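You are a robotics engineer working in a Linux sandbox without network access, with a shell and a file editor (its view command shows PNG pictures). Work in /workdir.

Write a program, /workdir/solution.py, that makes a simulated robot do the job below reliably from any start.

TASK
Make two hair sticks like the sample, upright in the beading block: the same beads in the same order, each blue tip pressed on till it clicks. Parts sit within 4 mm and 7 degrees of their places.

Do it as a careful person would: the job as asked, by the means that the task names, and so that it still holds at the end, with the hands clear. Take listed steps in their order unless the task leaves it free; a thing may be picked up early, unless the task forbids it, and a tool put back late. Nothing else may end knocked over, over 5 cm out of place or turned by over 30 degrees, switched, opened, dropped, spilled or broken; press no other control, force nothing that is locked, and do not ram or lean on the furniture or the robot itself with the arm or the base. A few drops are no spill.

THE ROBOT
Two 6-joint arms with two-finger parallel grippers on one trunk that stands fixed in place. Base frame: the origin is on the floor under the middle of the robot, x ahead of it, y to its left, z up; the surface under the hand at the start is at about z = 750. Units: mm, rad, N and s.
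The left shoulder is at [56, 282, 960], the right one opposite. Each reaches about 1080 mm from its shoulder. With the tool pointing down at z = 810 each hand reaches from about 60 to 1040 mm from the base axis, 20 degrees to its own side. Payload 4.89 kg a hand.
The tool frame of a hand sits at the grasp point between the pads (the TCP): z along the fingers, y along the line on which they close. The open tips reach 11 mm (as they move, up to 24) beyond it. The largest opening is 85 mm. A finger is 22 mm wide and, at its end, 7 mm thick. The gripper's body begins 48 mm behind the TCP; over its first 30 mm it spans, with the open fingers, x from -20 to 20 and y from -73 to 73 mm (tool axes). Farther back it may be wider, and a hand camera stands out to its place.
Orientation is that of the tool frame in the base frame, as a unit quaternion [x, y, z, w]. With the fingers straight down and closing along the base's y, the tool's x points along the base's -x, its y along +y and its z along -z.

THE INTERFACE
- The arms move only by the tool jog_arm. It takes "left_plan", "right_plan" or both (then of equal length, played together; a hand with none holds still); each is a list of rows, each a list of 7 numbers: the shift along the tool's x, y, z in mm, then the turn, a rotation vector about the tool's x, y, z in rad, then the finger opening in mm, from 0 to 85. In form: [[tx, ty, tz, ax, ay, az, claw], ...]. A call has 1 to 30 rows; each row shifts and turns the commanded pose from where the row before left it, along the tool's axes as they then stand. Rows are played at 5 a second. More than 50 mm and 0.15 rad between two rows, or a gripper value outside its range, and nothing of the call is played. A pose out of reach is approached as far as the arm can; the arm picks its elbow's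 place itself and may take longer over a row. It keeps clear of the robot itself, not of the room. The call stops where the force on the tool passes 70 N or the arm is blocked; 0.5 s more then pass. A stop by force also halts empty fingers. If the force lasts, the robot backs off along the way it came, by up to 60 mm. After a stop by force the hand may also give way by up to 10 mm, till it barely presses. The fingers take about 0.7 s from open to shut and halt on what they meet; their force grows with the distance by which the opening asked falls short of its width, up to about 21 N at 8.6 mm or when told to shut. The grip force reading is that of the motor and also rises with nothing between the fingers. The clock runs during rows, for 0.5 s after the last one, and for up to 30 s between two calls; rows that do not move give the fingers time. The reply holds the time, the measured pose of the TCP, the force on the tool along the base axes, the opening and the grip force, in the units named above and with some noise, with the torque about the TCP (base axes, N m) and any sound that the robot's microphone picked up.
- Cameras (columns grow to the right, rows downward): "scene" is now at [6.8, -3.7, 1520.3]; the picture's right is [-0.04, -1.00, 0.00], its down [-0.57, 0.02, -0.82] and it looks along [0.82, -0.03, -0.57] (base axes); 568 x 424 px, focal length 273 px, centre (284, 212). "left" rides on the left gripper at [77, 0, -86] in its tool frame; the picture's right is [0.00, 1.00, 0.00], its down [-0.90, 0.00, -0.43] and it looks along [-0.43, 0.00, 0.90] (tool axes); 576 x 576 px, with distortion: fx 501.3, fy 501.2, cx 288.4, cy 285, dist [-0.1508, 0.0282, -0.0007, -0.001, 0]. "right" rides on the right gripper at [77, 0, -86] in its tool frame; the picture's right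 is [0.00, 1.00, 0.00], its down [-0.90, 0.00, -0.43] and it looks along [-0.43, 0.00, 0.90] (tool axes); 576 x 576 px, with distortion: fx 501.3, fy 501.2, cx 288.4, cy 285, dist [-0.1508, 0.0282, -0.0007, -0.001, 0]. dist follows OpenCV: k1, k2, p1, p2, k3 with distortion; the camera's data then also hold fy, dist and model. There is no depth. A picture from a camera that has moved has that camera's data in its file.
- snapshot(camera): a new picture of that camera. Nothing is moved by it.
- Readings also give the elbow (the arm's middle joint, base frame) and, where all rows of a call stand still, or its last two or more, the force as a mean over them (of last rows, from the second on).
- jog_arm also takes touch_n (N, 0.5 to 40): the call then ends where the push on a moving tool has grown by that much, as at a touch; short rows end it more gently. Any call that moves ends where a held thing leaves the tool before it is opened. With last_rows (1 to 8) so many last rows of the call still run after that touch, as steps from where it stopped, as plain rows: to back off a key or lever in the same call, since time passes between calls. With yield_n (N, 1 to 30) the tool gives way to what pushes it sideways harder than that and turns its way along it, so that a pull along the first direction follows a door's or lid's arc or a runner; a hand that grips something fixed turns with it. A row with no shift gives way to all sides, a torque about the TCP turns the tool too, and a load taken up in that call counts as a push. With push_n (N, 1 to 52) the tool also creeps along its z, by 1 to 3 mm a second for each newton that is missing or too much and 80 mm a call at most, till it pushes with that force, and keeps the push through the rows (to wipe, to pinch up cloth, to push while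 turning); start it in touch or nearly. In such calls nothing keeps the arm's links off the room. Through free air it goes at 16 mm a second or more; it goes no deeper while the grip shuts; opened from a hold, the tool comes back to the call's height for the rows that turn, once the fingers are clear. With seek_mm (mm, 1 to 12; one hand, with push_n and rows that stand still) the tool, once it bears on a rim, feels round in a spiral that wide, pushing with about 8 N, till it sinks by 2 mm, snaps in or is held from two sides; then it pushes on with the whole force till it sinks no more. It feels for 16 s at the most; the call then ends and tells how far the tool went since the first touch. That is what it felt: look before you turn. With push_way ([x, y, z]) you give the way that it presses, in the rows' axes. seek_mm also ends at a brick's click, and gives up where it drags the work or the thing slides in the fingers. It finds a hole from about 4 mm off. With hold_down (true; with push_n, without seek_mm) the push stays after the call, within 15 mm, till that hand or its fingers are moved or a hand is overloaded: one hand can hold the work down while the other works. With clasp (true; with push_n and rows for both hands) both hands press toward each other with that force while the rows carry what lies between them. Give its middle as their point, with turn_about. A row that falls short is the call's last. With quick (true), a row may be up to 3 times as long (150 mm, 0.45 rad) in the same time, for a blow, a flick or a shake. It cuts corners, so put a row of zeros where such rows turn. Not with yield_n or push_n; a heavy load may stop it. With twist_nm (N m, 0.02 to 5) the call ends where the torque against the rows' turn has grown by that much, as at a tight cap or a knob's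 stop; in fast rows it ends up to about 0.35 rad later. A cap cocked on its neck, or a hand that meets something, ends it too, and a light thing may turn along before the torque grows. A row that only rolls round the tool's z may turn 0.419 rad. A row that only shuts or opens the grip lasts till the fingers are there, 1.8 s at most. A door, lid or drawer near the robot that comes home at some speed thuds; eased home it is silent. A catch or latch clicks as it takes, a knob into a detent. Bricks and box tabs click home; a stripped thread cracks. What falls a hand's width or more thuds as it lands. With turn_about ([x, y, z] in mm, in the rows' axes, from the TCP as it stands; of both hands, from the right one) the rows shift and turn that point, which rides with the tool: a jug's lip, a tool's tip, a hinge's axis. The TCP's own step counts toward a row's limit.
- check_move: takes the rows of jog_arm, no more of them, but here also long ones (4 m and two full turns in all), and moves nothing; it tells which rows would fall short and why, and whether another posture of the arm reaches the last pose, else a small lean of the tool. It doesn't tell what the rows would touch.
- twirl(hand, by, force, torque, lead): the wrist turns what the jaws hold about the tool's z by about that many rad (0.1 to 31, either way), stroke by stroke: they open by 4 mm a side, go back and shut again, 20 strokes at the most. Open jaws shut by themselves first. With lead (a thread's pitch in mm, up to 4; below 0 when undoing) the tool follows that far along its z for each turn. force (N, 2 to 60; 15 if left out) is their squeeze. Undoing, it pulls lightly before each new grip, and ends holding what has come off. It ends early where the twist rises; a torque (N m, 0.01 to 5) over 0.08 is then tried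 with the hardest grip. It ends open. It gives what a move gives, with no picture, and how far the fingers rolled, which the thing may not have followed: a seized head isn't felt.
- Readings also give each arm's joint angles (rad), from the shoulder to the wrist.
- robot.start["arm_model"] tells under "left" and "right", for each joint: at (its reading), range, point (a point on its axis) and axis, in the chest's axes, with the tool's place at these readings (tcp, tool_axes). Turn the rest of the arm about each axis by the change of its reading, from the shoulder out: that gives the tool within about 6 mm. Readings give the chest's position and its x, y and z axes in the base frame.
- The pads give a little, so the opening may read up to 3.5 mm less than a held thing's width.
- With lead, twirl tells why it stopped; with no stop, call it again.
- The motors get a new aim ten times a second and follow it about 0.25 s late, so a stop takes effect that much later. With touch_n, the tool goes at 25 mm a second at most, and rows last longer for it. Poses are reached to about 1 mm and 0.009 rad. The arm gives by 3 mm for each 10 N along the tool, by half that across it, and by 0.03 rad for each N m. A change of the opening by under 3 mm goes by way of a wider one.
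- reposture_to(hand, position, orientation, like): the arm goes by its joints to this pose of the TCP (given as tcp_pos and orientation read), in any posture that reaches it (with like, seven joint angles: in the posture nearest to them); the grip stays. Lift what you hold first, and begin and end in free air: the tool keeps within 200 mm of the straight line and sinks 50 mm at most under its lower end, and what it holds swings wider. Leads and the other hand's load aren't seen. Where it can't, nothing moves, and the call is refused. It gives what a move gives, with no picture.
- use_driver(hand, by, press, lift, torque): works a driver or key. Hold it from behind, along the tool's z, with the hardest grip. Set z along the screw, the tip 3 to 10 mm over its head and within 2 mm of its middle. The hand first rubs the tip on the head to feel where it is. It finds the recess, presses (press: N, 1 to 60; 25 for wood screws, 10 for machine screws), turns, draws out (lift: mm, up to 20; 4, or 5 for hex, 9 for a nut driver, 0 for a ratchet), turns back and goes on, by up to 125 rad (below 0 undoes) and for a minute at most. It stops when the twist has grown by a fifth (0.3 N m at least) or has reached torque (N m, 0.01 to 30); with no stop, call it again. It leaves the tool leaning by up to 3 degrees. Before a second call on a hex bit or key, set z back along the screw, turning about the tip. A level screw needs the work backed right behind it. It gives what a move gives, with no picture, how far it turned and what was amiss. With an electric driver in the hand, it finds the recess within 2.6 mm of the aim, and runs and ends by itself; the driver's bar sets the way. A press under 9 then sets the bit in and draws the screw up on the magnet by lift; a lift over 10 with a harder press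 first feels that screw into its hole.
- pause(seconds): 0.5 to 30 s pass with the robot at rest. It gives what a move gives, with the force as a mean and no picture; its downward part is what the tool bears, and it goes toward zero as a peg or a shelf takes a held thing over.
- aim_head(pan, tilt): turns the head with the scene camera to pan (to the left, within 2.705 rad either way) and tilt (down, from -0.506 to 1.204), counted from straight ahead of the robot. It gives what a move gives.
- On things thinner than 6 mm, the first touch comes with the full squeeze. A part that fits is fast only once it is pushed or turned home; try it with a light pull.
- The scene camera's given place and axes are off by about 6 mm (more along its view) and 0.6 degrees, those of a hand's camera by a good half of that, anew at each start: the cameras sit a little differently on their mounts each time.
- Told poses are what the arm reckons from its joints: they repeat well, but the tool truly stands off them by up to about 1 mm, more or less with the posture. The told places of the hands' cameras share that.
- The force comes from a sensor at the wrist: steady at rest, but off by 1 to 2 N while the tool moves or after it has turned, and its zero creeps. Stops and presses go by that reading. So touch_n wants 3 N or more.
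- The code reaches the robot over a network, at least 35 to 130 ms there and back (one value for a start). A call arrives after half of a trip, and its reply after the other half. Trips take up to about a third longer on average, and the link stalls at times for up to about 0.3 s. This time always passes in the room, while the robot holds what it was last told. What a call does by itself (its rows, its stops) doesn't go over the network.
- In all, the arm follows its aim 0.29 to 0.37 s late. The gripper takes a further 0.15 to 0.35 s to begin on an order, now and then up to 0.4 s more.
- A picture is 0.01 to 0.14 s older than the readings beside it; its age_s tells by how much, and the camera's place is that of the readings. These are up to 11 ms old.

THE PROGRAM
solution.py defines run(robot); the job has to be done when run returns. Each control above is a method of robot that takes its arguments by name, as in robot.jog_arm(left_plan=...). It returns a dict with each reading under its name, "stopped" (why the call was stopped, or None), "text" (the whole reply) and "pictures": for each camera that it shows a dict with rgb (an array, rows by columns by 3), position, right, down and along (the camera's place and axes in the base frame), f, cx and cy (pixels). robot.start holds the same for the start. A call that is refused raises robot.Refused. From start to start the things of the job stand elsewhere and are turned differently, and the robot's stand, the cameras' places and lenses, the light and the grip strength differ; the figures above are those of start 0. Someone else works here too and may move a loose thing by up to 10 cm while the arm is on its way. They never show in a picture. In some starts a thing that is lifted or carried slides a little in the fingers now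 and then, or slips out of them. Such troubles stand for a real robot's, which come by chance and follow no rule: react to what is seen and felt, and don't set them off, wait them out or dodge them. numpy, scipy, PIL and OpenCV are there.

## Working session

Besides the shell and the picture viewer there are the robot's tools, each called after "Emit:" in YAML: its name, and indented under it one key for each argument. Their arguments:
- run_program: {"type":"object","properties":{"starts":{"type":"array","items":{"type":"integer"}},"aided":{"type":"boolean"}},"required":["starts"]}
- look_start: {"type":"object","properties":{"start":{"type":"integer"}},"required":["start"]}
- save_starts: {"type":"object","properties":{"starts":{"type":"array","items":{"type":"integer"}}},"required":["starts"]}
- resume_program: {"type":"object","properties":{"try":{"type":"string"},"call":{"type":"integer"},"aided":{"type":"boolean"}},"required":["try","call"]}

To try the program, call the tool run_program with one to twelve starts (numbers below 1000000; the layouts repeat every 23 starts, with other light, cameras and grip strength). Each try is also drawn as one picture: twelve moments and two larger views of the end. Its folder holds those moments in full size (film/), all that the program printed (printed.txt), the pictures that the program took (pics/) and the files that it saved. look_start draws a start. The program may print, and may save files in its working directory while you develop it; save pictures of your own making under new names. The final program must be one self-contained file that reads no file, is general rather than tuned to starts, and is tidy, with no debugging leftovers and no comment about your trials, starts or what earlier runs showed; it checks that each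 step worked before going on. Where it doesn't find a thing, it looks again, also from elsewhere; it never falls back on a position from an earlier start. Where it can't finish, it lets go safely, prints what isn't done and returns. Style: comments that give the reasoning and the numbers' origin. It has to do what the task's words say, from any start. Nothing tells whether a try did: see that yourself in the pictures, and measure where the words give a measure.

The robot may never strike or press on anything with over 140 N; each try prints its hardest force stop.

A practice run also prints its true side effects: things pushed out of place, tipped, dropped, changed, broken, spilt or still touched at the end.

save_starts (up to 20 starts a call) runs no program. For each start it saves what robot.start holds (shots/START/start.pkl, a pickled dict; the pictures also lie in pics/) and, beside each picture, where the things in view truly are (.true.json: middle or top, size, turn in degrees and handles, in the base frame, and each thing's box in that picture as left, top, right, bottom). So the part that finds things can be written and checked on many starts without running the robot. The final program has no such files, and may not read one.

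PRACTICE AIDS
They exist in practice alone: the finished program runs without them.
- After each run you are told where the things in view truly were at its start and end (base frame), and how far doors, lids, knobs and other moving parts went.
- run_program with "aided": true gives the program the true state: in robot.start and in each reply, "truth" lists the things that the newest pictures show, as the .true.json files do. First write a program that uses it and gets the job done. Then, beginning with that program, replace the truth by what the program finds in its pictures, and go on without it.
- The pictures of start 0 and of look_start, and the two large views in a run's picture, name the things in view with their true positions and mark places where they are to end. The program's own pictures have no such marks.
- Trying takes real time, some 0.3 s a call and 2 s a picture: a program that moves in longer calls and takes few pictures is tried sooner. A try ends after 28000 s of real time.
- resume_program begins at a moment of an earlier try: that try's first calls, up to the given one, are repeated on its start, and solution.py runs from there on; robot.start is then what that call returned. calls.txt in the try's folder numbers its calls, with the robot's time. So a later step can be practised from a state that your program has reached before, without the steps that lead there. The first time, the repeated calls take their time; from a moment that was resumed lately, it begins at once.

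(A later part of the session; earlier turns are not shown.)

```bash
cd /workdir && wc -l src/*.py && cat src/a_head.py src/b_hand.py src/c_view.py
```

```text
  108 src/a_head.py
   56 src/b_hand.py
  161 src/c_view.py
   77 src/d_block.py
  374 src/e_parts.py
   92 src/f_terrain.py
  277 src/g_arm.py
  192 src/h_plan.py
  278 src/i_bench.py
  292 src/j_job.py
 1907 total
"""Make two beaded hair sticks like the sample, upright in the beading block.

1. Find the block, and calibrate each hand camera on the block's two holes.
2. Photograph the table: loose parts, the sample's order of beads, what stands about.
3. Stand the sticks in the holes, thread the beads, press the tips on till they snap.
4. Check both sticks against the sample.

The pins lie at the edge of the arms' reach, so the tool nearly always leans.
Every grasp is chosen together with the pose in which the thing is put in
place. One arm works while the other waits at its side.

Units are mm, rad and N, in the base frame unless said otherwise. A pose is a
position and a 3 x 3 matrix whose columns are the tool's axes.
"""
import copy
import itertools
from dataclasses import dataclass, field, replace
from functools import cached_property

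import cv2
import numpy as np
from scipy.optimize import least_squares
from scipy.spatial import KDTree
from scipy.spatial.transform import Rotation

UP = np.array([0.0, 0.0, 1.0])
DEG = np.pi / 180

# ---------------------------------------------------------------------------
# The things' sizes, measured in close pictures. Their places are always seen.
# ---------------------------------------------------------------------------
TABLE_Z = 750.0
BOARD_Z = TABLE_Z + 8
BLOCK_Z = BOARD_Z + 52
HOLE_PITCH = 80.0
HOLE_DEPTH = 44.0
HOLE_RIMS = [(7.0, 0.0), (4.6, 3.0)]  # radius and depth of the countersink's two edges

# Along a stick, from its wooden point to the end of its brass pin.
COLLAR_END = 110.0
STICK_LENGTH = 169.0
STACK_Z = BLOCK_Z - HOLE_DEPTH + COLLAR_END  # where a standing stick's first bead rests
PIN_Z = BLOCK_Z - HOLE_DEPTH + STICK_LENGTH


class Setback(Exception):
    """A step did not work out. The caller may look again and retry."""


class Missing(Setback):
    """A part is nowhere to be found, so retrying is of no use."""


# ---------------------------------------------------------------------------
# Geometry. Most functions take single vectors as well as stacks of them.
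# ---------------------------------------------------------------------------
def norm(v):
    return np.linalg.norm(v, axis=-1)


def unit(v):
    v = np.asarray(v, float)
    return v / np.maximum(norm(v), 1e-9)[..., None]


def dot(a, b):
    return (a * b).sum(-1)


def across(v, axis):
    """The unit vector nearest to v that is square to a unit axis."""
    return unit(v - dot(v, axis)[..., None] * axis)


def heading(angle):
    return np.stack([np.cos(angle), np.sin(angle), np.zeros_like(angle)], -1)


def at_height(point, z):
    return np.array([point[0], point[1], z], float)


def turn(rotvec):
    return Rotation.from_rotvec(rotvec).as_matrix()


def rotvec(matrix):
    return Rotation.from_matrix(matrix).as_rotvec()


def tool_axes(closing, lean):
    """Tool axes with the fingers closing along `closing`.

    At lean 0 the fingers point as far down as they can. A positive lean brings
    the camera above the fingers, a negative one under the hand.
    """
    down = across(-UP, closing)
    lean = np.asarray(lean)[..., None]
    z = np.cos(lean) * down + np.sin(lean) * np.cross(closing, down)
    y = np.broadcast_to(closing, z.shape)
    return np.stack([np.cross(y, z), y, z], -1)


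def grid(*values):
    """All combinations of the values, as one flat array for each argument."""
    return [m.ravel() for m in np.meshgrid(*values, indexing="ij")]


# ---------------------------------------------------------------------------
# The hand's shape, in the tool frame
# ---------------------------------------------------------------------------
OPEN = 85.0
SLACK = 12.0  # how much wider than a part the fingers open round it
PAD_HALF_WIDTH = 11.0
CAMERA_PLACE = np.array([77.0, 0.0, -86.0])
CAMERA_AXES = unit([[0, 1, 0], [-0.902, 0, -0.431], [-0.431, 0, 0.902]])  # right, down, along


def finger_reach(gap):
    """How far the fingers end beyond the TCP: 11 open, 24 shut, on a 57.5 mm link."""
    return np.sqrt(57.5 ** 2 - (gap / 2 - 5.7) ** 2) - 33.0


def hand_boxes(gap):
    """Boxes (x, y and z range) round the fingertips, and round the rest of the hand."""
    end, inner = finger_reach(gap), gap / 2

    def pair(half_width, thickness, start, stop):
        return [((-half_width, half_width), (side * inner, side * (inner + thickness)),
                 (end - start, end - stop)) for side in (1, -1)]

    tips = pair(PAD_HALF_WIDTH, 7.5, 38, 0) + pair(8, 14, 38, 5)  # pads, their backing
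    wide = 62 + 0.14 * gap  # across the knuckles
    rest = pair(20, 16, 62, 37)  # inner links
    rest += pair(14, min(37, wide - inner), 52, 40) + pair(14, min(46, wide - inner), 68, 52)  # outer links
    rest += [((-14, 14), (-wide, wide), (-80, end - 68)),  # knuckles
             ((-20, 20), (-44, 44), (-80, end - 62)),  # palm
             ((-55, 42), (-44, 44), (-150, -80)),  # motor housing
             ((40, 98), (-16, 16), (-125, -80)),  # camera on its bracket
             ((-48, 48), (-48, 48), (-290, -150))]  # last wrist link
    return tips, rest


def box_points(boxes, spacing):
    """Points on the faces of boxes."""
    clouds = []
    for box in boxes:
        points = np.stack(grid(*[np.linspace(a, b, int(abs(b - a) / spacing) + 2) for a, b in box]), -1)
        clouds.append(points[np.isclose(points[:, :, None], box).any((1, 2))])
    return np.concatenate(clouds)


def hand_points(*gaps, fingertips=True):
    """Points all over the hand, with the fingers at each of some gaps."""
    boxes = [hand_boxes(gap) for gap in gaps]
    clouds = [box_points(rest, 16) for _, rest in boxes] + [box_points(tips, 10) for tips, _ in boxes if fingertips]
    return np.unique(np.concatenate(clouds), axis=0)


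def placed(points, position, axes):
    """Tool-frame points in the base frame, for one pose or a stack of poses."""
    return position[..., None, :] + points @ np.swapaxes(axes, -1, -2)


# ---------------------------------------------------------------------------
# Pictures
# ---------------------------------------------------------------------------
RED, GREEN, BLUE, YELLOW, WHITE, BRASS, BROWN = np.array(
    [(190, 32, 45), (35, 150, 62), (38, 42, 160), (205, 195, 40), (220, 220, 220),
     (150, 122, 45), (130, 88, 62)], np.float32)


def likeness(colour, rgb):
    """From 0 to 1: how much pixels look like a colour, in light or in shade."""
    grey = rgb.mean(-1, keepdims=True)
    tint, wanted = (rgb - grey) / (grey + 6), colour / colour.mean() - 1
    if norm(wanted) < 0.1:  # white differs from grey by its brightness alone
        return np.clip(1.6 - 5 * norm(tint), 0, 1) * grey[..., 0] / 255
    amount = tint @ wanted / norm(wanted)
    astray = np.sqrt(np.maximum(dot(tint, tint) - amount ** 2, 0))
    return np.clip(1.3 * (amount - 1.5 * astray) / norm(wanted), 0, 1)


def sample(image, pixels):
    """The image's values at pixel positions of any shape; 0 outside of it."""
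    flat = pixels.reshape(-1, 2).astype(np.float32)
    padded = np.pad(flat, ((0, -len(flat) % 1024), (0, 0)))  # remap wants a map of modest width
    values = cv2.remap(image, padded.reshape(-1, 1024, 2), None, cv2.INTER_LINEAR)
    return values.reshape(len(padded), -1)[:len(flat)].reshape(pixels.shape[:-1] + image.shape[2:])


def blur(image, sigma):
    return cv2.GaussianBlur(image.astype(np.float32), (0, 0), sigma)


class View:
    """One picture of a hand camera, with its geometry."""

    def __init__(self, picture, arm):
        self.rgb = (picture["rgb"] * arm.balance).astype(np.float32)
        self.gap = arm.gap
        self.focal = np.array([picture["f"], picture.get("fy", picture["f"])])
        self.middle = np.array([picture["cx"], picture["cy"]])
        self.distortion = np.array(picture.get("dist", np.zeros(5)), float)
        self.told_axes = turn(rotvec(np.array([picture[k] for k in ("right", "down", "along")], float)))
        # The place is reckoned from the tool's reading, so that what is seen is where the tool finds it.
        self.tool_position, self.tool_axes = arm.position, self.told_axes.T @ CAMERA_AXES
        self.told_place = self.tool_position + self.tool_axes @ CAMERA_PLACE
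        self.set_mount(arm.mount)
        self.blurred = {}
        self.of_held_part = False

    def set_mount(self, mount):
        """Correct the told pose by a shift and a turn, both in the camera's own axes."""
        self.place = self.told_place + mount[:3] @ self.told_axes
        self.axes = turn(mount[3:]).T @ self.told_axes

    def from_tool(self):
        """The same picture with its geometry in the tool frame, where a held thing stands still."""
        view = copy.copy(self)
        view.unhidden, view.of_held_part = self.unhidden, True
        view.place, view.axes = (self.place - self.tool_position) @ self.tool_axes, self.axes @ self.tool_axes
        return view

    def lens(self, local):
        """Pixels of points given in the camera's axes (OpenCV's distortion model)."""
        depth = np.maximum(local[..., 2], 1.0)
        x, y = np.clip(local[..., 0] / depth, -2, 2), np.clip(local[..., 1] / depth, -2, 2)
        k1, k2, p1, p2, k3 = self.distortion
        r2 = np.minimum(x * x + y * y, 1.2)  # past the picture's corners the polynomial folds back
        radial = 1 + r2 * (k1 + r2 * (k2 + r2 * k3))
        bent = [x * radial + 2 * p1 * x * y + p2 * (r2 + 2 * x * x),
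                y * radial + 2 * p2 * x * y + p1 * (r2 + 2 * y * y)]
        return np.stack(bent, -1) * self.focal + self.middle

    def project(self, points):
        return self.lens((points - self.place) @ self.axes.T)

    def on_plane(self, pixels, z):
        """Where the pixels' rays meet the level z."""
        pixels = np.asarray(pixels, float)
        bent = ((pixels - self.middle) / self.focal).reshape(-1, 1, 2)
        flat = cv2.undistortPoints(bent, np.eye(3), self.distortion)[:, 0]
        rays = np.c_[flat, np.ones(len(flat))] @ self.axes
        reach = (z - self.place[2]) / np.minimum(rays[:, 2], -1e-3)
        return (self.place + rays * reach[:, None]).reshape(pixels.shape[:-1] + (3,))

    def scale(self, point):
        """Pixels per mm at a point."""
        return self.focal[0] / norm(point - self.place)

    @cached_property
    def unhidden(self):
        """1 where the picture shows the room, 0 on the hand's own fingers."""
        mask = np.ones(self.rgb.shape[:2], np.uint8)
        tips, rest = hand_boxes(self.gap)
        for box in tips + rest[:6]:
            corners = (np.stack(grid(*box), -1) - CAMERA_PLACE) @ CAMERA_AXES.T
            pixels = self.project(self.told_place + corners @ self.told_axes)
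            cv2.fillConvexPoly(mask, cv2.convexHull(pixels.astype(np.int32)), 0)
        return cv2.erode(mask, np.ones((11, 11), np.uint8), borderValue=0)

    def shows(self, points):
        return sample(self.unhidden, self.project(points)) > 0

    def colours(self, points, sigma=0.6):
        """The colours at points, from the picture blurred by about `sigma` pixels."""
        return sample(self.soft(sigma), self.project(points))

    def soft(self, sigma, colour=None):
        """The picture, or its likeness to a colour, blurred by about `sigma` pixels."""
        level = max(round(2 * np.log2(sigma)), -1)
        key = level, None if colour is None else tuple(colour)
        if key not in self.blurred:
            sharp = self.rgb if colour is None else likeness(colour, self.soft(0.7))
            self.blurred[key] = blur(sharp, 2 ** (level / 2))
        return self.blurred[key]


class Edge:
    """What a picture shows on both sides of some curves, `width` pixels off, piece by piece."""

    def __init__(self, view, curves, width):
        pixels = view.project(curves)
        middle = (pixels[..., 1:, :] + pixels[..., :-1, :]) / 2
        aside = unit(np.diff(pixels, axis=-2))[..., ::-1] * (width, -width)
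        self.view, self.sigma = view, 0.6 * width
        self.left, self.right = middle + aside, middle - aside
        self.shown = sample(view.unhidden, middle)

    def step(self, colour=None):
        """Left less right: in colour, or in likeness to a colour."""
        image = self.view.soft(self.sigma, colour)
        return sample(image, self.left) - sample(image, self.right)

    @property
    def strength(self):
        """Grows slowly with the contrast, so that faint and strong edges both have a say."""
        return np.log1p((norm(self.step()) / 12) ** 2) / 2  # the grain is a few grey levels

    def mean(self, values):
        """The mean along each curve, over the pieces that the fingers do not hide."""
        return (values * self.shown).sum(-1) / (self.shown.sum(-1) + 1)


def circle(centres, axes, radius, pieces=24):
    """Closed circles round unit axes, as curves."""
    first = across(np.array([0.8, 0.59, 0.11]), axes)  # any direction will do that is not the axis
    angle = np.linspace(0, 2 * np.pi, pieces + 1)[:, None]
    return centres[..., None, :] + radius * (np.cos(angle) * first[..., None, :]
                                             + np.sin(angle) * np.cross(axes, first)[..., None, :])


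def climb(score, start, spread, rounds=8, tries=160):
    """Maximise a score of stacked vectors by drawing round the best ones so far."""
    dice = np.random.default_rng(0)
    middle, scatter = np.asarray(start, float), np.diag(np.square(spread, dtype=float))
    for _ in range(rounds):
        trials = dice.multivariate_normal(middle, scatter, tries)
        steps = trials[np.argsort(-score(trials))[:tries // 10]] - middle
        middle = middle + steps.mean(0)
        scatter = 0.2 * scatter + 0.8 * steps.T @ steps / len(steps)
    return middle, float(score(middle[None])[0])
```

```bash
cd /workdir && cat src/f_terrain.py src/g_arm.py
```

```text
# ---------------------------------------------------------------------------
# What the arms must keep clear of
# ---------------------------------------------------------------------------
def widen(heights, radius):
    return cv2.dilate(heights, cv2.getStructuringElement(cv2.MORPH_ELLIPSE, (2 * radius + 1,) * 2))


class Terrain:
    """The height of everything within the arms' reach, on a 1 mm grid.

    With heights alone, the way straight up from a free pose is always free.
    """
    CORNER = np.array([200.0, -800.0])
    SHAPE = (1100, 1600)

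    def __init__(self, heights):
        self.heights = np.broadcast_to(heights, self.SHAPE).astype(np.float32, order="C")
        self.widened = {}

    def add(self, corners, top, radius=0.0):
        """Raise the ground to `top` within `radius` of the convex hull of some points."""
        mask = np.zeros(self.SHAPE, np.uint8)
        cells = np.round(np.atleast_2d(corners)[:, :2] - self.CORNER)[:, ::-1].astype(np.int32)
        hull = cv2.convexHull(np.ascontiguousarray(cells))
        cv2.fillConvexPoly(mask, hull, 1)
        if radius:
            cv2.polylines(mask, [np.repeat(hull, 2, 0)], True, 1, int(round(2 * radius)))
        self.heights = np.maximum(self.heights, mask * np.float32(top))
        self.widened.clear()

    def scatter(self, points, radius):
        """Raise the ground to each of many points, `radius` round it."""
        spots = np.zeros(self.SHAPE, np.float32)
        np.maximum.at(spots, self.cells(points), points[:, 2])
        self.heights = np.maximum(self.heights, widen(spots, radius))
        self.widened.clear()

    def cells(self, points):
        index = np.clip(np.rint(points[..., :2] - self.CORNER).astype(int), 0, np.array(self.SHAPE) - 1)
        return index[..., 0], index[..., 1]

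    def headroom(self, points, margin):
        """How far points lie above all that is within `margin` of them sideways."""
        if margin not in self.widened:
            self.widened[margin] = widen(self.heights, margin)
        return points[..., 2] - self.widened[margin][self.cells(points)]


def relief(views, ground, top):
    """Points on whatever stands on the ground, by matching pictures taken side by side.

    Each picture is laid flat on the table. A point above the table then lies
    differently in each, by a shift and a scale that tell its height. It counts where
    that height fits far better than the bare ground does, and its neighbours agree.
    """
    middle = np.mean([view.on_plane(view.middle, TABLE_Z) for view in views], 0)
    cell = 2 / views[0].scale(middle)
    beneath = TABLE_Z * (1 - np.linspace(0.15, 1, 12) ** 2)  # past the table's edge, down to the floor
    levels = np.r_[TABLE_Z, BOARD_Z, beneath, np.arange(TABLE_Z - 2 * cell, top, 2 * cell)]
    corner = middle - (160 * cell, 160 * cell, 0)
    on_table = corner + cell * np.stack([*np.meshgrid(range(320), range(320)), np.zeros((320, 320))], -1)
    # Local contrast on a log scale does not depend on the exposure. Hidden pixels are NaN.
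    flats = [np.where(view.shows(on_table)[..., None],
                      np.log((view.colours(on_table, 1) + 20) / (view.colours(on_table, 5) + 20)), np.nan)
             for view in views]
    patch = np.ones((3, 3), np.uint8)
    clouds = []
    for view, own in zip(views, flats):
        slope = (view.place - on_table) / (view.place[2] - TABLE_Z)
        costs = np.zeros((len(levels), 320, 320), np.float32)
        for (k, z), (other, theirs) in itertools.product(enumerate(levels), zip(views, flats)):
            if other is not view:
                t, u = ((z - TABLE_Z) / (v.place[2] - TABLE_Z) for v in (view, other))
                shift = (t * (view.place - corner) - u * (other.place - corner))[:2] / cell
                moved = cv2.warpAffine(theirs, np.c_[(1 - t) * np.eye(2), shift] / (1 - u), (320, 320),
                                       flags=cv2.INTER_LINEAR | cv2.WARP_INVERSE_MAP, borderValue=np.nan)
                costs[k] += blur(cv2.transform(abs(moved - own), np.ones((1, 3)) / 3), 1.5) / (len(views) - 1)
        bare = np.min([cost + (ground.headroom(on_table + (z - TABLE_Z) * slope, 1) > 0.5)
                       for z, cost in zip(levels, costs) if z <= BOARD_Z], 0)
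        costs = np.nan_to_num(costs, nan=1.0)
        height = levels[costs.argmin(0)]
        sure = cv2.erode((costs.min(0) < 0.55 * bare - 0.003).astype(np.uint8), patch) > 0
        sure &= cv2.morphologyEx(height, cv2.MORPH_GRADIENT, patch) < 5 * cell
        clouds.append((on_table + (height - TABLE_Z)[..., None] * slope)[sure])
    confirmed = [cloud[KDTree(np.concatenate(clouds[:n] + clouds[n + 1:])).query(cloud)[0] < 2.5 * cell]
                 for n, cloud in enumerate(clouds)]
    points = np.concatenate(confirmed)
    room = ground.headroom(points, 4 if cell < 1.2 else 10)  # matching fattens all edges
    on_block = points[:, 2] - ground.headroom(points, 14) > BLOCK_Z - 1  # its streaky grain matches badly
    return points[np.where(on_block, points[:, 2] > BLOCK_Z + 25, room > 3 * cell)]


# ---------------------------------------------------------------------------
# The arms
# ---------------------------------------------------------------------------
# Link lengths, from robot.start["arm_model"].
UPPER_ARM, FOREARM, WRIST_OFFSET, WRIST_LINK, HAND_LENGTH = 425.0, 392.0, 134.0, 100.0, 242.0
STRETCH_LIMIT = UPPER_ARM + FOREARM - 8  # leaves the elbow bent by 16 degrees
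ROLL_LIMIT = 3.0  # the last joint ends at 3.054
ROW_SHIFT, ROW_TURN = 30.0, 0.13  # a row may shift by 50 and turn by 0.15


@dataclass
class Posture:
    """How an arm stands for a stack of tool poses."""
    reachable: np.ndarray
    stretch: np.ndarray  # distance from the shoulder to the first wrist joint
    roll: np.ndarray  # angle of the last joint
    balls: np.ndarray  # centres of balls that enclose the arm, from the fingers to the elbow

    # The forearm's housing reaches some 85 mm past the first wrist joint.
    RADII = np.array([55, 80, 30, 60, 65, 65, 90, 65, 65, 65, 80])
    BEYOND_HAND = slice(5, 9)


class Arm:
    """One arm with its hand and camera."""

    def __init__(self, robot, name):
        self.robot, self.name = robot, name
        self.side = 1 if name == "left" else -1
        self.shoulder = np.add(robot.start["chest position"], robot.start["arm_model"][name]["point"][0])
        self.other = None
        self.mount = np.zeros(6)  # see View.set_mount
        self.balance = np.ones(3)  # gains that take out the camera's colour cast
        self.held = None  # the Part in the fingers, in the tool frame
        self.read(robot.start)
        self.aim = self.position, self.axes  # rows count from the commanded pose
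        self.claw = min(self.gap, OPEN)

    def read(self, reply):
        self.reply = reply
        self.position = np.array(reply[self.name + "_tcp_pos"], float)
        self.axes = Rotation.from_quat(reply[self.name + "_orientation"]).as_matrix()
        self.force = np.array(reply[self.name + "_ft_force"], float)
        self.gap = reply[self.name + "_finger_gap"]
        self.roll = reply[self.name + "_joint angles"][-1]

    @property
    def shut(self):
        """Whether the fingers have closed on nothing; even the 5 mm pin keeps them farther apart."""
        return self.gap < 1.4

    def look(self):
        picture = self.robot.snapshot(camera=self.name)["pictures"][self.name]
        return View(picture, self)

    # Kinematics and clearance, for stacks of poses.

    def wrist(self, positions, pointing):
        """The wrist's centre, the normal of the arm's plane and the wrist link's direction."""
        centre = positions - HAND_LENGTH * pointing
        out = centre - self.shoulder
        aside = np.arcsin(np.minimum(WRIST_OFFSET / norm(out[..., :2]), 1))
        normal = heading(np.arctan2(out[..., 1], out[..., 0]) + self.side * aside + np.pi / 2)
        return centre, normal, np.cross(across(pointing, normal), normal)

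    def posture(self, positions, axes):
        x, z = axes[..., 0], axes[..., 2]
        centre, normal, link = self.wrist(positions, z)
        inner = centre - WRIST_LINK * link
        outer = inner + self.side * WRIST_OFFSET * normal
        stretch = norm(outer - self.shoulder)
        line = unit(outer - self.shoulder)
        along = (stretch ** 2 + UPPER_ARM ** 2 - FOREARM ** 2) / (2 * stretch)
        rise = np.sqrt(np.maximum(UPPER_ARM ** 2 - along ** 2, 0))
        elbow = self.shoulder + along[..., None] * line + rise[..., None] * across(UP, line)
        roll = np.arctan2(self.side * dot(np.cross(link, x), z), -dot(link, x))
        # The wrist is singular where the tool points along the plane's normal.
        reachable = ((stretch < STRETCH_LIMIT) & (stretch > 220) & (abs(roll) < ROLL_LIMIT)
                     & (abs(dot(z, normal)) < np.cos(20 * DEG)))
        balls = [positions - 15 * z, positions - 70 * z, positions + 82 * x - 97 * z, positions - 160 * z,
                 centre, inner] + [outer + t * (elbow - outer) for t in (0, 0.25, 0.5, 0.75, 1)]
        return Posture(reachable, stretch, roll, np.stack(balls, -2))

    def rolled(self, positions, pointing, roll):
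        """The tool axes that go with a direction of the fingers and an angle of the last joint."""
        link = self.wrist(positions, pointing)[2]
        roll = np.asarray(roll)[..., None]
        x = self.side * np.sin(roll) * np.cross(pointing, link) - np.cos(roll) * link
        return np.stack([x, np.cross(pointing, x), pointing], -1)

    def can_stand(self, terrain, positions, axes, hand, margin, alone=True):
        """Which poses the arm reaches with `margin` mm to spare; if `alone`, once the other has parked."""
        posture = self.posture(positions, axes)
        others = self.other.posture(*(self.other.parking if alone else self.other.aim)).balls
        apart = norm(posture.balls[:, :, None] - others) - Posture.RADII[:, None] - Posture.RADII
        good = posture.reachable & (apart.min((1, 2)) > margin)
        dip, round_about = grid(np.array([25, 50, 70, 88]) * DEG, np.arange(0, 360, 24) * DEG)
        underside = heading(round_about) * np.cos(dip)[:, None] - UP * np.sin(dip)[:, None]
        links = Posture.BEYOND_HAND
        for some in np.array_split(np.flatnonzero(good), good.sum() // 300 + 1):  # bounds the memory
            arm = posture.balls[some, links, None] + Posture.RADII[links, None, None] * underside
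            room = np.minimum(terrain.headroom(placed(hand, positions[some], axes[some]), margin).min(1),
                              terrain.headroom(arm, 12).min((1, 2)))
            good[some] = room > margin / 2
        return good

    # Moving.

    def play(self, poses, **options):
        """Move through poses, one to a row. Returns why the arm stopped early, or None."""
        for first in range(0, len(poses), 30):
            rows = []
            position, axes = self.aim
            for to_position, to_axes in poses[first:first + 30]:
                row = [*(axes.T @ (to_position - position)), *rotvec(axes.T @ to_axes), self.claw]
                rows.append([float(value) for value in row])
                position, axes = to_position, to_axes
            try:
                self.read(self.robot.jog_arm(**{self.name + "_plan": rows}, **options))
            except self.robot.Refused as refusal:
                raise Setback(f"a move was refused: {refusal}") from refusal
            if self.reply["stopped"]:
                self.aim = self.position, self.axes
                return self.reply["stopped"]
            self.aim = position, axes
        return None

    def line(self, position, axes=None, step=20.0, **options):
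        """Move straight to a pose, `step` mm to a row. Returns as play does."""
        start, start_axes = self.aim
        swing = np.zeros(3) if axes is None else rotvec(start_axes.T @ axes)
        rows = int(max(norm(position - start) / step, norm(swing) / ROW_TURN)) + 1
        return self.play([(start + (position - start) * t, start_axes @ turn(swing * t))
                          for t in np.arange(1, rows + 1) / rows], **options)

    def settle(self, rows=1):
        """Stand still, so that the lagging arm arrives and a picture fits its readings."""
        self.play([self.aim] * rows)

    def set_claw(self, opening):
        self.claw = float(opening)
        self.settle(2)

    def sweep(self, corners, spacing):
        """Poses along straight legs between corners (position, finger direction, roll).

        The last joint's angle is interpolated rather than the orientation, so
        the wrist takes the way round that stays within its range. Each leg
        ends with a still row, or the lagging arm would cut the corner.
        """
        legs = []
        for (p0, z0, roll0), (p1, z1, roll1) in zip(corners, corners[1:]):
            # Moving sideways swings the arm, and the tool with it: 1 rad in 350 mm at the most.
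            swing = abs(roll1 - roll0) + 1.3 * np.arccos(np.clip(z0 @ z1, -1, 1)) + norm(p1 - p0) / 350
            rows = int(max(norm(p1 - p0) / spacing, swing / ROW_TURN * ROW_SHIFT / spacing)) + 1
            t = np.minimum(np.arange(1, rows + 2) / rows, 1)[:, None]
            positions = p0 + (p1 - p0) * t
            legs.append((positions, self.rolled(positions, unit(z0 + (z1 - z0) * t),
                                                roll0 + (roll1 - roll0) * t[:, 0])))
        return np.concatenate([p for p, _ in legs]), np.concatenate([a for _, a in legs])

    def ways(self, position, axes):
        """Ways to a pose as lists of corners, the short and low ones first."""
        ends = [(p, a[:, 2], float(self.posture(p, a).roll)) for p, a in (self.aim, (position, axes))]
        ways = [ends]
        levels = np.arange(min(ends[0][0][2], position[2]), 1100, 45)
        for level, back, back_at_end, rise in itertools.product(levels, (0, 70, 160), (0, 70, 160), (0, 1)):
            # Drawing back toward the shoulder gains reach, and room to turn the hand in.
            sides = []
            for (p, z, roll), pull in zip(ends, (back, back_at_end)):
                high = at_height(p, max(level, p[2]))
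                sides.append([(high if rise else p, z, roll),
                              (high + pull * across(self.shoulder - p, UP), z, roll)])
            ways.append([ends[0], *sides[0], *sides[1][::-1], ends[1]])
        ways = [[b for a, b in zip([None] + way, way) if a is None or norm(b[0] - a[0]) > 0 or b[1] is not a[1]]
                for way in ways]
        return sorted(ways, key=lambda way: sum(norm(b[0] - a[0]) for a, b in zip(way, way[1:])))

    @property
    def bulk(self):
        """Points on the hand and on what it holds."""
        return np.concatenate([hand_points(self.gap)] + ([self.held.surface[::5]] if self.held else []))

    def get_clear(self, terrain):
        """Rise out of a tight spot. At the edge of the reach, draw back along the fingers instead."""
        position, axes = self.aim
        poses = []
        while len(poses) < 12 and not self.can_stand(terrain, position[None], axes[None], self.bulk, 4)[0]:
            steps = position + 12 * np.array([UP, -axes[:, 2], -across(axes[:, 2], UP)])
            reachable = self.posture(steps, np.array([axes] * 3)).reachable
            if not reachable.any():
                break
            position = steps[np.argmax(reachable)]
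            poses.append((position, axes))
        self.play(poses)

    def is_free(self, terrain, corners, hand, margins):
        """Whether a way is free. Its ends may lie close to things; the margins grow away from them."""
        positions, turns = self.sweep(corners, 10)
        if not self.posture(positions, turns).reachable.all():
            return False
        distances, plumb = [], []
        for position, axes in (self.aim, (positions[-1], turns[-1])):
            way, swing = positions - position, abs(turns - axes).max((1, 2))
            distances.append(norm(way) + 100 * swing)
            plumb.append((norm(way[:, :2]) < 0.5) & (way[:, 2] > 0) & (swing < 0.01))
        zones = np.where(np.any(plumb, 0), -1, np.digitize(np.min(distances, 0), (20, 60)))
        return all(self.can_stand(terrain, positions[zones == zone][::stride], turns[zones == zone][::stride],
                                  hand, margin, alone=False).all()
                   for stride in (5, 1) for zone, margin in enumerate(margins))

    def travel(self, terrain, position, axes, claw=None):
        """Go to a pose through free air, by a roomy way if there is one.

        To keep the hand slim on the way, the fingers close first or open last.
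        """
        self.get_clear(terrain)
        if claw is not None and claw < self.claw:
            self.set_claw(claw)
        hand = self.bulk
        for margins, corners in itertools.product(((3, 12, 24), (1, 6, 8)), self.ways(position, axes)):
            if self.is_free(terrain, corners, hand, margins):
                break
        else:
            raise Setback(f"the {self.name} arm has no free way to {position.round()}")
        stopped = self.play(list(zip(*self.sweep(corners, ROW_SHIFT))))
        if stopped or norm(self.position - position) > 4:
            self.aim = self.position, self.axes
            raise Setback(f"the {self.name} arm did not arrive: {stopped or 'it fell short'}")
        # Each arrival scatters by half a mm. Following a third of it removes only the lasting part.
        self.aim = position + (self.position - position) / 3, axes @ turn(rotvec(axes.T @ self.axes) / 3)
        if claw is not None and claw > self.claw:
            self.set_claw(claw)

    @property
    def parking(self):
        """A pose in front of the shoulder, high above the table and out of the other arm's way."""
        position = self.shoulder + (400, 0, 130)
        return position, self.rolled(position, unit([0.3, 0, -1]), np.clip(self.roll, -2.8, 2.8))

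    @property
    def parked(self):
        return norm(self.position - self.parking[0]) < 5

    def outlooks(self, terrain, target, distance, axes, spread=0.0):
        """Of a stack of tool axes, those with which the camera can face a target, and the tool's positions.

        With a spread each has three positions, that far round the line of sight.
        """
        ring = heading(np.array([30, 150, 270]) * DEG) * spread if spread else np.zeros((1, 3))
        positions = placed(-CAMERA_PLACE - (distance * UP - ring) @ CAMERA_AXES, target, axes)
        for k in range(len(ring)):
            good = self.can_stand(terrain, positions[:, k], axes, hand_points(OPEN, 25), 14)
            positions, axes = positions[good], axes[good]
        return positions, axes

    def viewpoint(self, terrain, target, distance, spread, wanted=-UP):
        """Where best to take three pictures of a target, looking along `wanted`: (cost, positions, axes)."""
        facing, lean = grid(np.arange(0, 360, 10) * DEG, np.arange(-54, 67, 8) * DEG)
        positions, axes = self.outlooks(terrain, target, distance, tool_axes(heading(facing), lean), spread)
        if not len(axes):
            return np.inf, None, None
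        cameras = positions + (axes @ CAMERA_PLACE)[:, None]
        sight = target + unit(cameras - target)[:, :, None] * np.arange(28, distance, 4.0)[:, None]
        blocked = (terrain.headroom(sight, 12).min(2) < 0).sum(1)
        cost = (4 * np.arccos(np.clip(axes @ CAMERA_AXES[2] @ wanted, -1, 1)) ** 2 + blocked
                + self.effort(positions[:, 0], axes))
        best = np.argmin(cost)
        return cost[best], positions[best], axes[best]

    def effort(self, positions, axes):
        """A small cost for poses that need a long roll of the wrist, or lie near the joints' limits."""
        posture = self.posture(positions, axes)
        return (0.1 * abs(posture.roll - self.roll) + np.maximum(abs(posture.roll) - 2.6, 0)
                + np.maximum(posture.stretch - 740, 0) / 120)
```

```bash
cd /workdir && cat src/i_bench.py
```

```text
# ---------------------------------------------------------------------------
# What is where on the table
# ---------------------------------------------------------------------------
# The jig as boxes round the block's centre: ranges away from the robot and along the block, and the top.
JIG = ([((-160, 90), (-230, 230), BOARD_Z), ((-30, 30), (-70, 70), BLOCK_Z),
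        ((-39, 39), (-21, 21), BOARD_Z + 10), ((-21, 21), (-79, 79), BOARD_Z + 10)]  # cleats
       + [((x - 13, x + 13), (y - 4.5, y + 4.5), BOARD_Z + 17) for x in (-130, -83) for y in (-1, 49)])  # rests
SAFE_Z = 965.0  # nothing stands taller than a finished stick on its stand
UNSEEN_Z = 870.0  # what no picture covers is taken to be as tall as a cup
# Where the cameras look, relative to the block, and from how far.
OVERVIEW = [(-330, 400, 600), (-40, 300, 450), (-350, 0, 600), (-110, 0, 420), (50, 30, 370),
            (-40, -280, 450), (-330, -400, 600)]


class Bench:
    """The robot's knowledge of the table, and the looking that keeps it fresh."""

    def __init__(self, robot):
        self.arms = left, right = Arm(robot, "left"), Arm(robot, "right")
        left.other, right.other = right, left
        self.stations = []
        self.loose = []  # parts seen lying about; some may prove to be look-alikes
        self.let_downs = []  # supposed parts that a close look did not bear out
        self.clutter = np.zeros((0, 3))  # points on all other things
        self.unseen = np.ones(Terrain.SHAPE, bool)
        self.sample = None  # the centre of the sample's tip
        self.jig = Terrain(TABLE_Z)
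        self.setbacks = 0  # since the last step that went well

    @property
    def holder(self):
        return next((arm for arm in self.arms if arm.held), None)

    def on_jig(self, away, along, z=TABLE_Z):
        """Base-frame points from coordinates round the block's centre."""
        right, left = (station.hole for station in self.stations)
        lengthwise = across(left - right, UP)
        return (at_height((left + right) / 2, z) + np.multiply.outer(along, lengthwise)
                + np.multiply.outer(away, np.cross(lengthwise, UP)))

    def terrain(self, without=None, finished=False):
        """All obstacles but one part or station; with `finished`, as if both sticks stood complete."""
        if self.sample is None:
            return Terrain(SAFE_Z)
        terrain = Terrain(np.maximum(self.jig.heights, self.unseen * UNSEEN_Z))
        terrain.scatter(self.clutter, 1)
        # Glass and cloth show up only in patches, so tall things get a wide berth.
        strange = (self.clutter[:, 2] > BLOCK_Z) & (norm((self.clutter - self.sample)[:, :2]) > 45)
        terrain.scatter(self.clutter[strange], 15)
        terrain.add(self.sample, self.sample[2] + 12, 14)
        for part in self.loose:
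            if part is not without and part.credit > 0.2 and not (finished and part.kind is STICK):
                terrain.add(part.surface, part.top, 1)
        for station in self.stations:
            full = finished or station.in_doubt or TIP in station.built
            if station is not without and (station.built or full):
                terrain.add(station.hole, PIN_Z + 16 * full, 8)
                terrain.add(station.hole, PIN_Z - (8 if full else station.depth), 13 + 5 * finished)
        return terrain

    def take_turn(self, arm):
        """Get the other arm out of the way."""
        if not arm.other.parked:
            arm.other.travel(self.terrain(), *arm.other.parking)

    def photograph(self, target, distance, spread, wanted=-UP):
        """Three pictures of a target, by the arm that is better placed; from farther off where need be."""
        terrain = self.terrain()
        if self.setbacks:  # look from elsewhere, and from another side each time
            wanted = unit(wanted + 0.3 * heading(2.4 * self.setbacks))
        options = []
        for farther in (1, 1.3, 1.7):
            for arm in self.arms:
                cost, positions, axes = arm.viewpoint(terrain, target, distance * farther, spread * farther, wanted)
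                cost += 0.3 * arm.parked + 2 * (farther - 1) - arm.side * target[1] / 600
                options.append((cost, arm, positions, axes))
            cost, arm, positions, axes = min(options, key=lambda option: option[0])
            if cost < 1:
                break
        if positions is None:
            raise Setback(f"no camera can get a view of {target.round()}")
        self.take_turn(arm)
        views = []
        for position in positions:
            arm.travel(terrain, position, axes, OPEN)
            views.append(arm.look())
        return views

    # The first look round.

    def find_block(self):
        """The block's holes, roughly, from high above the table."""
        for x, y in itertools.product((620, 720, 480), (60, -200, 300)):
            arm = self.arms[y < 0]
            self.take_turn(arm)
            arm.travel(self.terrain(), np.array([x, y, 1060.0]), tool_axes(np.array([0.0, 1, 0]), 0), OPEN)
            holes = see_holes(arm.look())
            if holes is not None:
                return holes
        raise Setback("the beading block is not to be seen")

    def calibrate(self, arm, middle):
        """Calibrate an arm's camera by rolling it about its line of sight to the block. Returns the holes."""
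        terrain = self.terrain()
        outward = across(middle - arm.shoulder, UP)
        swerve, slant, roll = grid(np.array([-30, 0, 30]) * DEG, np.arange(14, 45, 10) * DEG, np.arange(0, 360, 15) * DEG)
        sight = np.sin(slant)[:, None] * (turn(np.outer(swerve, UP)) @ outward) - np.outer(np.cos(slant), UP)
        right = across(heading(roll), sight)
        choices = np.stack([right, np.cross(sight, right), sight], -1) @ CAMERA_AXES
        poses = []
        for distance, count in ((300, 4), (440, 2)):  # two distances tell a turned camera from a shifted one
            positions, axes = arm.outlooks(terrain, middle, distance, choices)
            rolls = arm.posture(positions[:, 0], axes).roll
            for wanted in np.linspace(-2.4, 2.4, count) * count / 4 if len(axes) else []:
                best = np.argmin(abs(rolls - wanted) + 3 * (axes @ CAMERA_AXES[2])[:, 2])
                poses.append((rolls[best], positions[best, 0], axes[best]))
        self.take_turn(arm)
        seen = []
        for _, position, axes in sorted(poses, key=lambda pose: pose[0]):
            arm.travel(terrain, position, axes, OPEN)
            view = arm.look()
            holes = see_holes(view)
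            if holes is not None:
                seen.append((view, holes))
        if len(seen) < 3:
            raise Setback(f"the {arm.name} camera does not see the block's holes well")
        mount, holes, misfit = solve_mount(seen)
        if misfit > 0.5:
            raise Setback(f"the {arm.name} camera's pictures of the block do not agree")
        wood = np.median([view.colours(np.linspace(*holes, 12)[2:-2], 2) for view, _ in seen], (0, 1))
        arm.mount, arm.balance = mount, arm.balance * LIGHT_WOOD * wood[1] / wood
        return holes

    def set_up(self):
        middle = self.find_block().mean(0)
        holes = np.mean([self.calibrate(arm, middle) for arm in self.arms], 0)
        self.stations = [Station(at_height(hole, BLOCK_Z), name=f"the {side} hair stick")
                         for hole, side in zip(holes, ("right", "left"))]
        for away, along, top in JIG:
            self.jig.add(self.on_jig(*grid(away, along)), top)

    def mark_seen(self, views):
        x, y = np.indices(Terrain.SHAPE)[:, ::10, ::10] + Terrain.CORNER[:, None, None] + 5
        table = np.stack([x, y, np.full_like(x, TABLE_Z)], -1)
        self.unseen &= ~np.all([view.shows(table) for view in views], 0).repeat(10, 0).repeat(10, 1)

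    def survey(self):
        """Photograph the table round the block: loose parts, the sample, and all that is in the way."""
        high_tips = []

        def cover(target, distance):
            views = self.photograph(target, distance, 35)
            self.take_stock(views, BEADS + [TIP, STICK])
            self.clutter = np.concatenate([self.clutter, relief(views, self.jig, SAFE_Z)])
            self.mark_seen(views)
            high_tips.extend(fit_part(TIP, [view for view in views if view.shows(spot)] or views, spot, False)
                             for spot in sightings(TIP, views, STACK_Z + 10, SAFE_Z))

        for away, along, distance in OVERVIEW[::-1]:
            cover(self.on_jig(away, along), distance)
        # The fingers hide two corners of each picture; fill in what they hid on and round the board.
        work_area = self.on_jig(*grid(np.arange(-250, 151, 25), np.arange(-350, 351, 25)))
        for _ in range(4):
            gaps = work_area[self.unseen[self.jig.cells(work_area)]]
            if len(gaps):
                cover(gaps[np.argmax((norm(gaps[:, None] - gaps) < 120).sum(1))], 370)
        for part in self.loose:
            if part.credit > 0.2:
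                self.unclutter(part)
        tip = max(high_tips, key=lambda part: part.promise, default=None)
        if tip is None or tip.credit < 0.3:
            raise Setback("the sample is not to be seen")
        self.sample = tip.centre

    def side_views(self, top):
        """Pictures of an upright stick's upper half."""
        return self.photograph(top - 30 * UP, 210, 25, unit(across(top, UP) - 0.6 * UP))

    def read_sample(self):
        """The sample's beads from the collar up."""
        tip, beads = read_stick(self.side_views(self.sample), self.sample)
        if abs(tip.bottom - sum(kind.length for kind in beads) - STACK_Z) > 4:
            raise Setback("the sample's beads are not all to be made out")
        self.sample = tip.centre
        return beads

    # Keeping track of the loose parts.

    def take_stock(self, views, kinds):
        """Note what may be loose parts in pictures from afar."""
        for kind in kinds:
            for part in loose_parts(kind, views, self.jig, False):
                if kind is not STICK:  # from afar its height is vague: slide it along the line of sight to the ground
                    sight = part.centre - np.mean([view.place for view in views], 0)
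                    part.centre = part.centre - sight / sight[2] * np.clip(self.room_under(part), -12, 12)
                self.note(part)

    def note(self, part):
        """Keep the best sighting of each thing, but none of what has twice proved to be no part."""
        same = [other for other in self.loose if other.overlaps(part)]
        if (part.credit > 0.15 and all(other.promise < part.promise for other in same)
                and sum(other.overlaps(part) for other in self.let_downs) < 2):
            self.loose = [other for other in self.loose if other not in same] + [part]

    def room_under(self, part):
        return self.jig.headroom(at_height(part.centre, part.bottom), 1)

    def look_round(self, place, kind, distance=370, wanted=-UP):
        self.take_stock(self.photograph(at_height(place, TABLE_Z), distance, 35, wanted), [kind])

    def unclutter(self, part):
        """Forget the points that matching found on a part; its own shape stands in for them."""
        distance = KDTree(part.surface[:, :2]).query(self.clutter[:, :2])[0]
        self.clutter = self.clutter[(distance > 9) | (self.clutter[:, 2] > part.top + 9)]

    def examine(self, guess):
        """Look closely where a part should be. Returns it as it now lies, or None."""
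        kind = guess.kind
        try:
            views = self.photograph(guess.centre, 240 if kind is STICK else 185, 42)
        finally:  # even if it cannot be looked at, the next try goes to another guess
            self.loose.remove(guess)
        parts = [part for part in loose_parts(kind, views, self.jig, True)
                 if part.genuine and part.bottom > TABLE_Z - 4 and -9 < self.jig.headroom(part.surface, 1).min() < 14]
        part = max((part for part in parts if part.overlaps(guess)), key=lambda part: part.clarity, default=None)
        for seen in parts:
            self.note(seen)
        if part is None:
            self.let_downs.append(guess)
            if guess.promise > 0.5:  # it was there, so it has been moved or has rolled off
                self.look_round(guess.centre, kind)
            return None
        self.loose = [other for other in self.loose if not other.overlaps(part)] + [part]
        if kind is not STICK and (abs(part.axis[2]) if kind in BEADS else part.axis[2]) > np.cos(11 * DEG):
            part.axis = UP  # so nearly upright that it must stand on its face
        room = self.room_under(part)
        if abs(room) < 2.5:  # it rests on the ground, whose height is known better than its own
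            part.centre = part.centre - room * UP

        def close(points):
            return (norm((points - part.centre)[:, :2]) < 55) & np.all([view.shows(points) for view in views], 0)

        self.mark_seen(views)
        fresh = relief(views, self.jig, BLOCK_Z + 10)
        stale = close(self.clutter) & (self.clutter[:, 2] < BLOCK_Z)
        self.clutter = np.concatenate([self.clutter[~stale], fresh[fresh[:, 2] < BLOCK_Z]])
        for other in self.loose:
            if other.credit > 0.2:
                self.unclutter(other)
        return part

    def locate(self, kind):
        """A loose part of a kind, freshly measured. If none is where it was, the table is searched anew."""
        searches = [(self.on_jig(away, along), kind, distance, unit([0, slant, -1]))
                    for slant in (0, 0.35, -0.35)  # from above, then from both sides
                    for away, along, distance in sorted(OVERVIEW, key=lambda view: view[2])]
        while searches:
            guesses = [part for part in self.loose if part.kind is kind]
            if not guesses:
                self.look_round(*searches.pop(0))
                continue
            guess = max(guesses, key=lambda part: part.promise)
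            if kind is STICK:  # the one beside the block goes first, while nothing stands in the hand's way
                guess = min(guesses, key=lambda part: (part.promise < guess.promise / 4,
                                                       norm(part.centre - self.on_jig(0, 0))))
            if part := self.examine(guess):
                return part
        raise Missing(f"no loose {kind.name} is to be seen")

    def free_spots(self, arm, terrain):
        """Roomy places on the board to set a thing down, the nearest to an arm first."""
        spots = self.on_jig(*grid(np.arange(-135, -20, 15), np.arange(-205, 206, 15)), BOARD_Z)
        room = cv2.distanceTransform((terrain.heights < BOARD_Z + 1).astype(np.uint8), cv2.DIST_L2, 5)
        room = room[terrain.cells(spots)]
        order = np.argsort(norm(spots - arm.position) / 12 + norm(spots - arm.shoulder) / 12 - np.minimum(room, 55))
        return spots[order[room[order] > 28]][::3]
```

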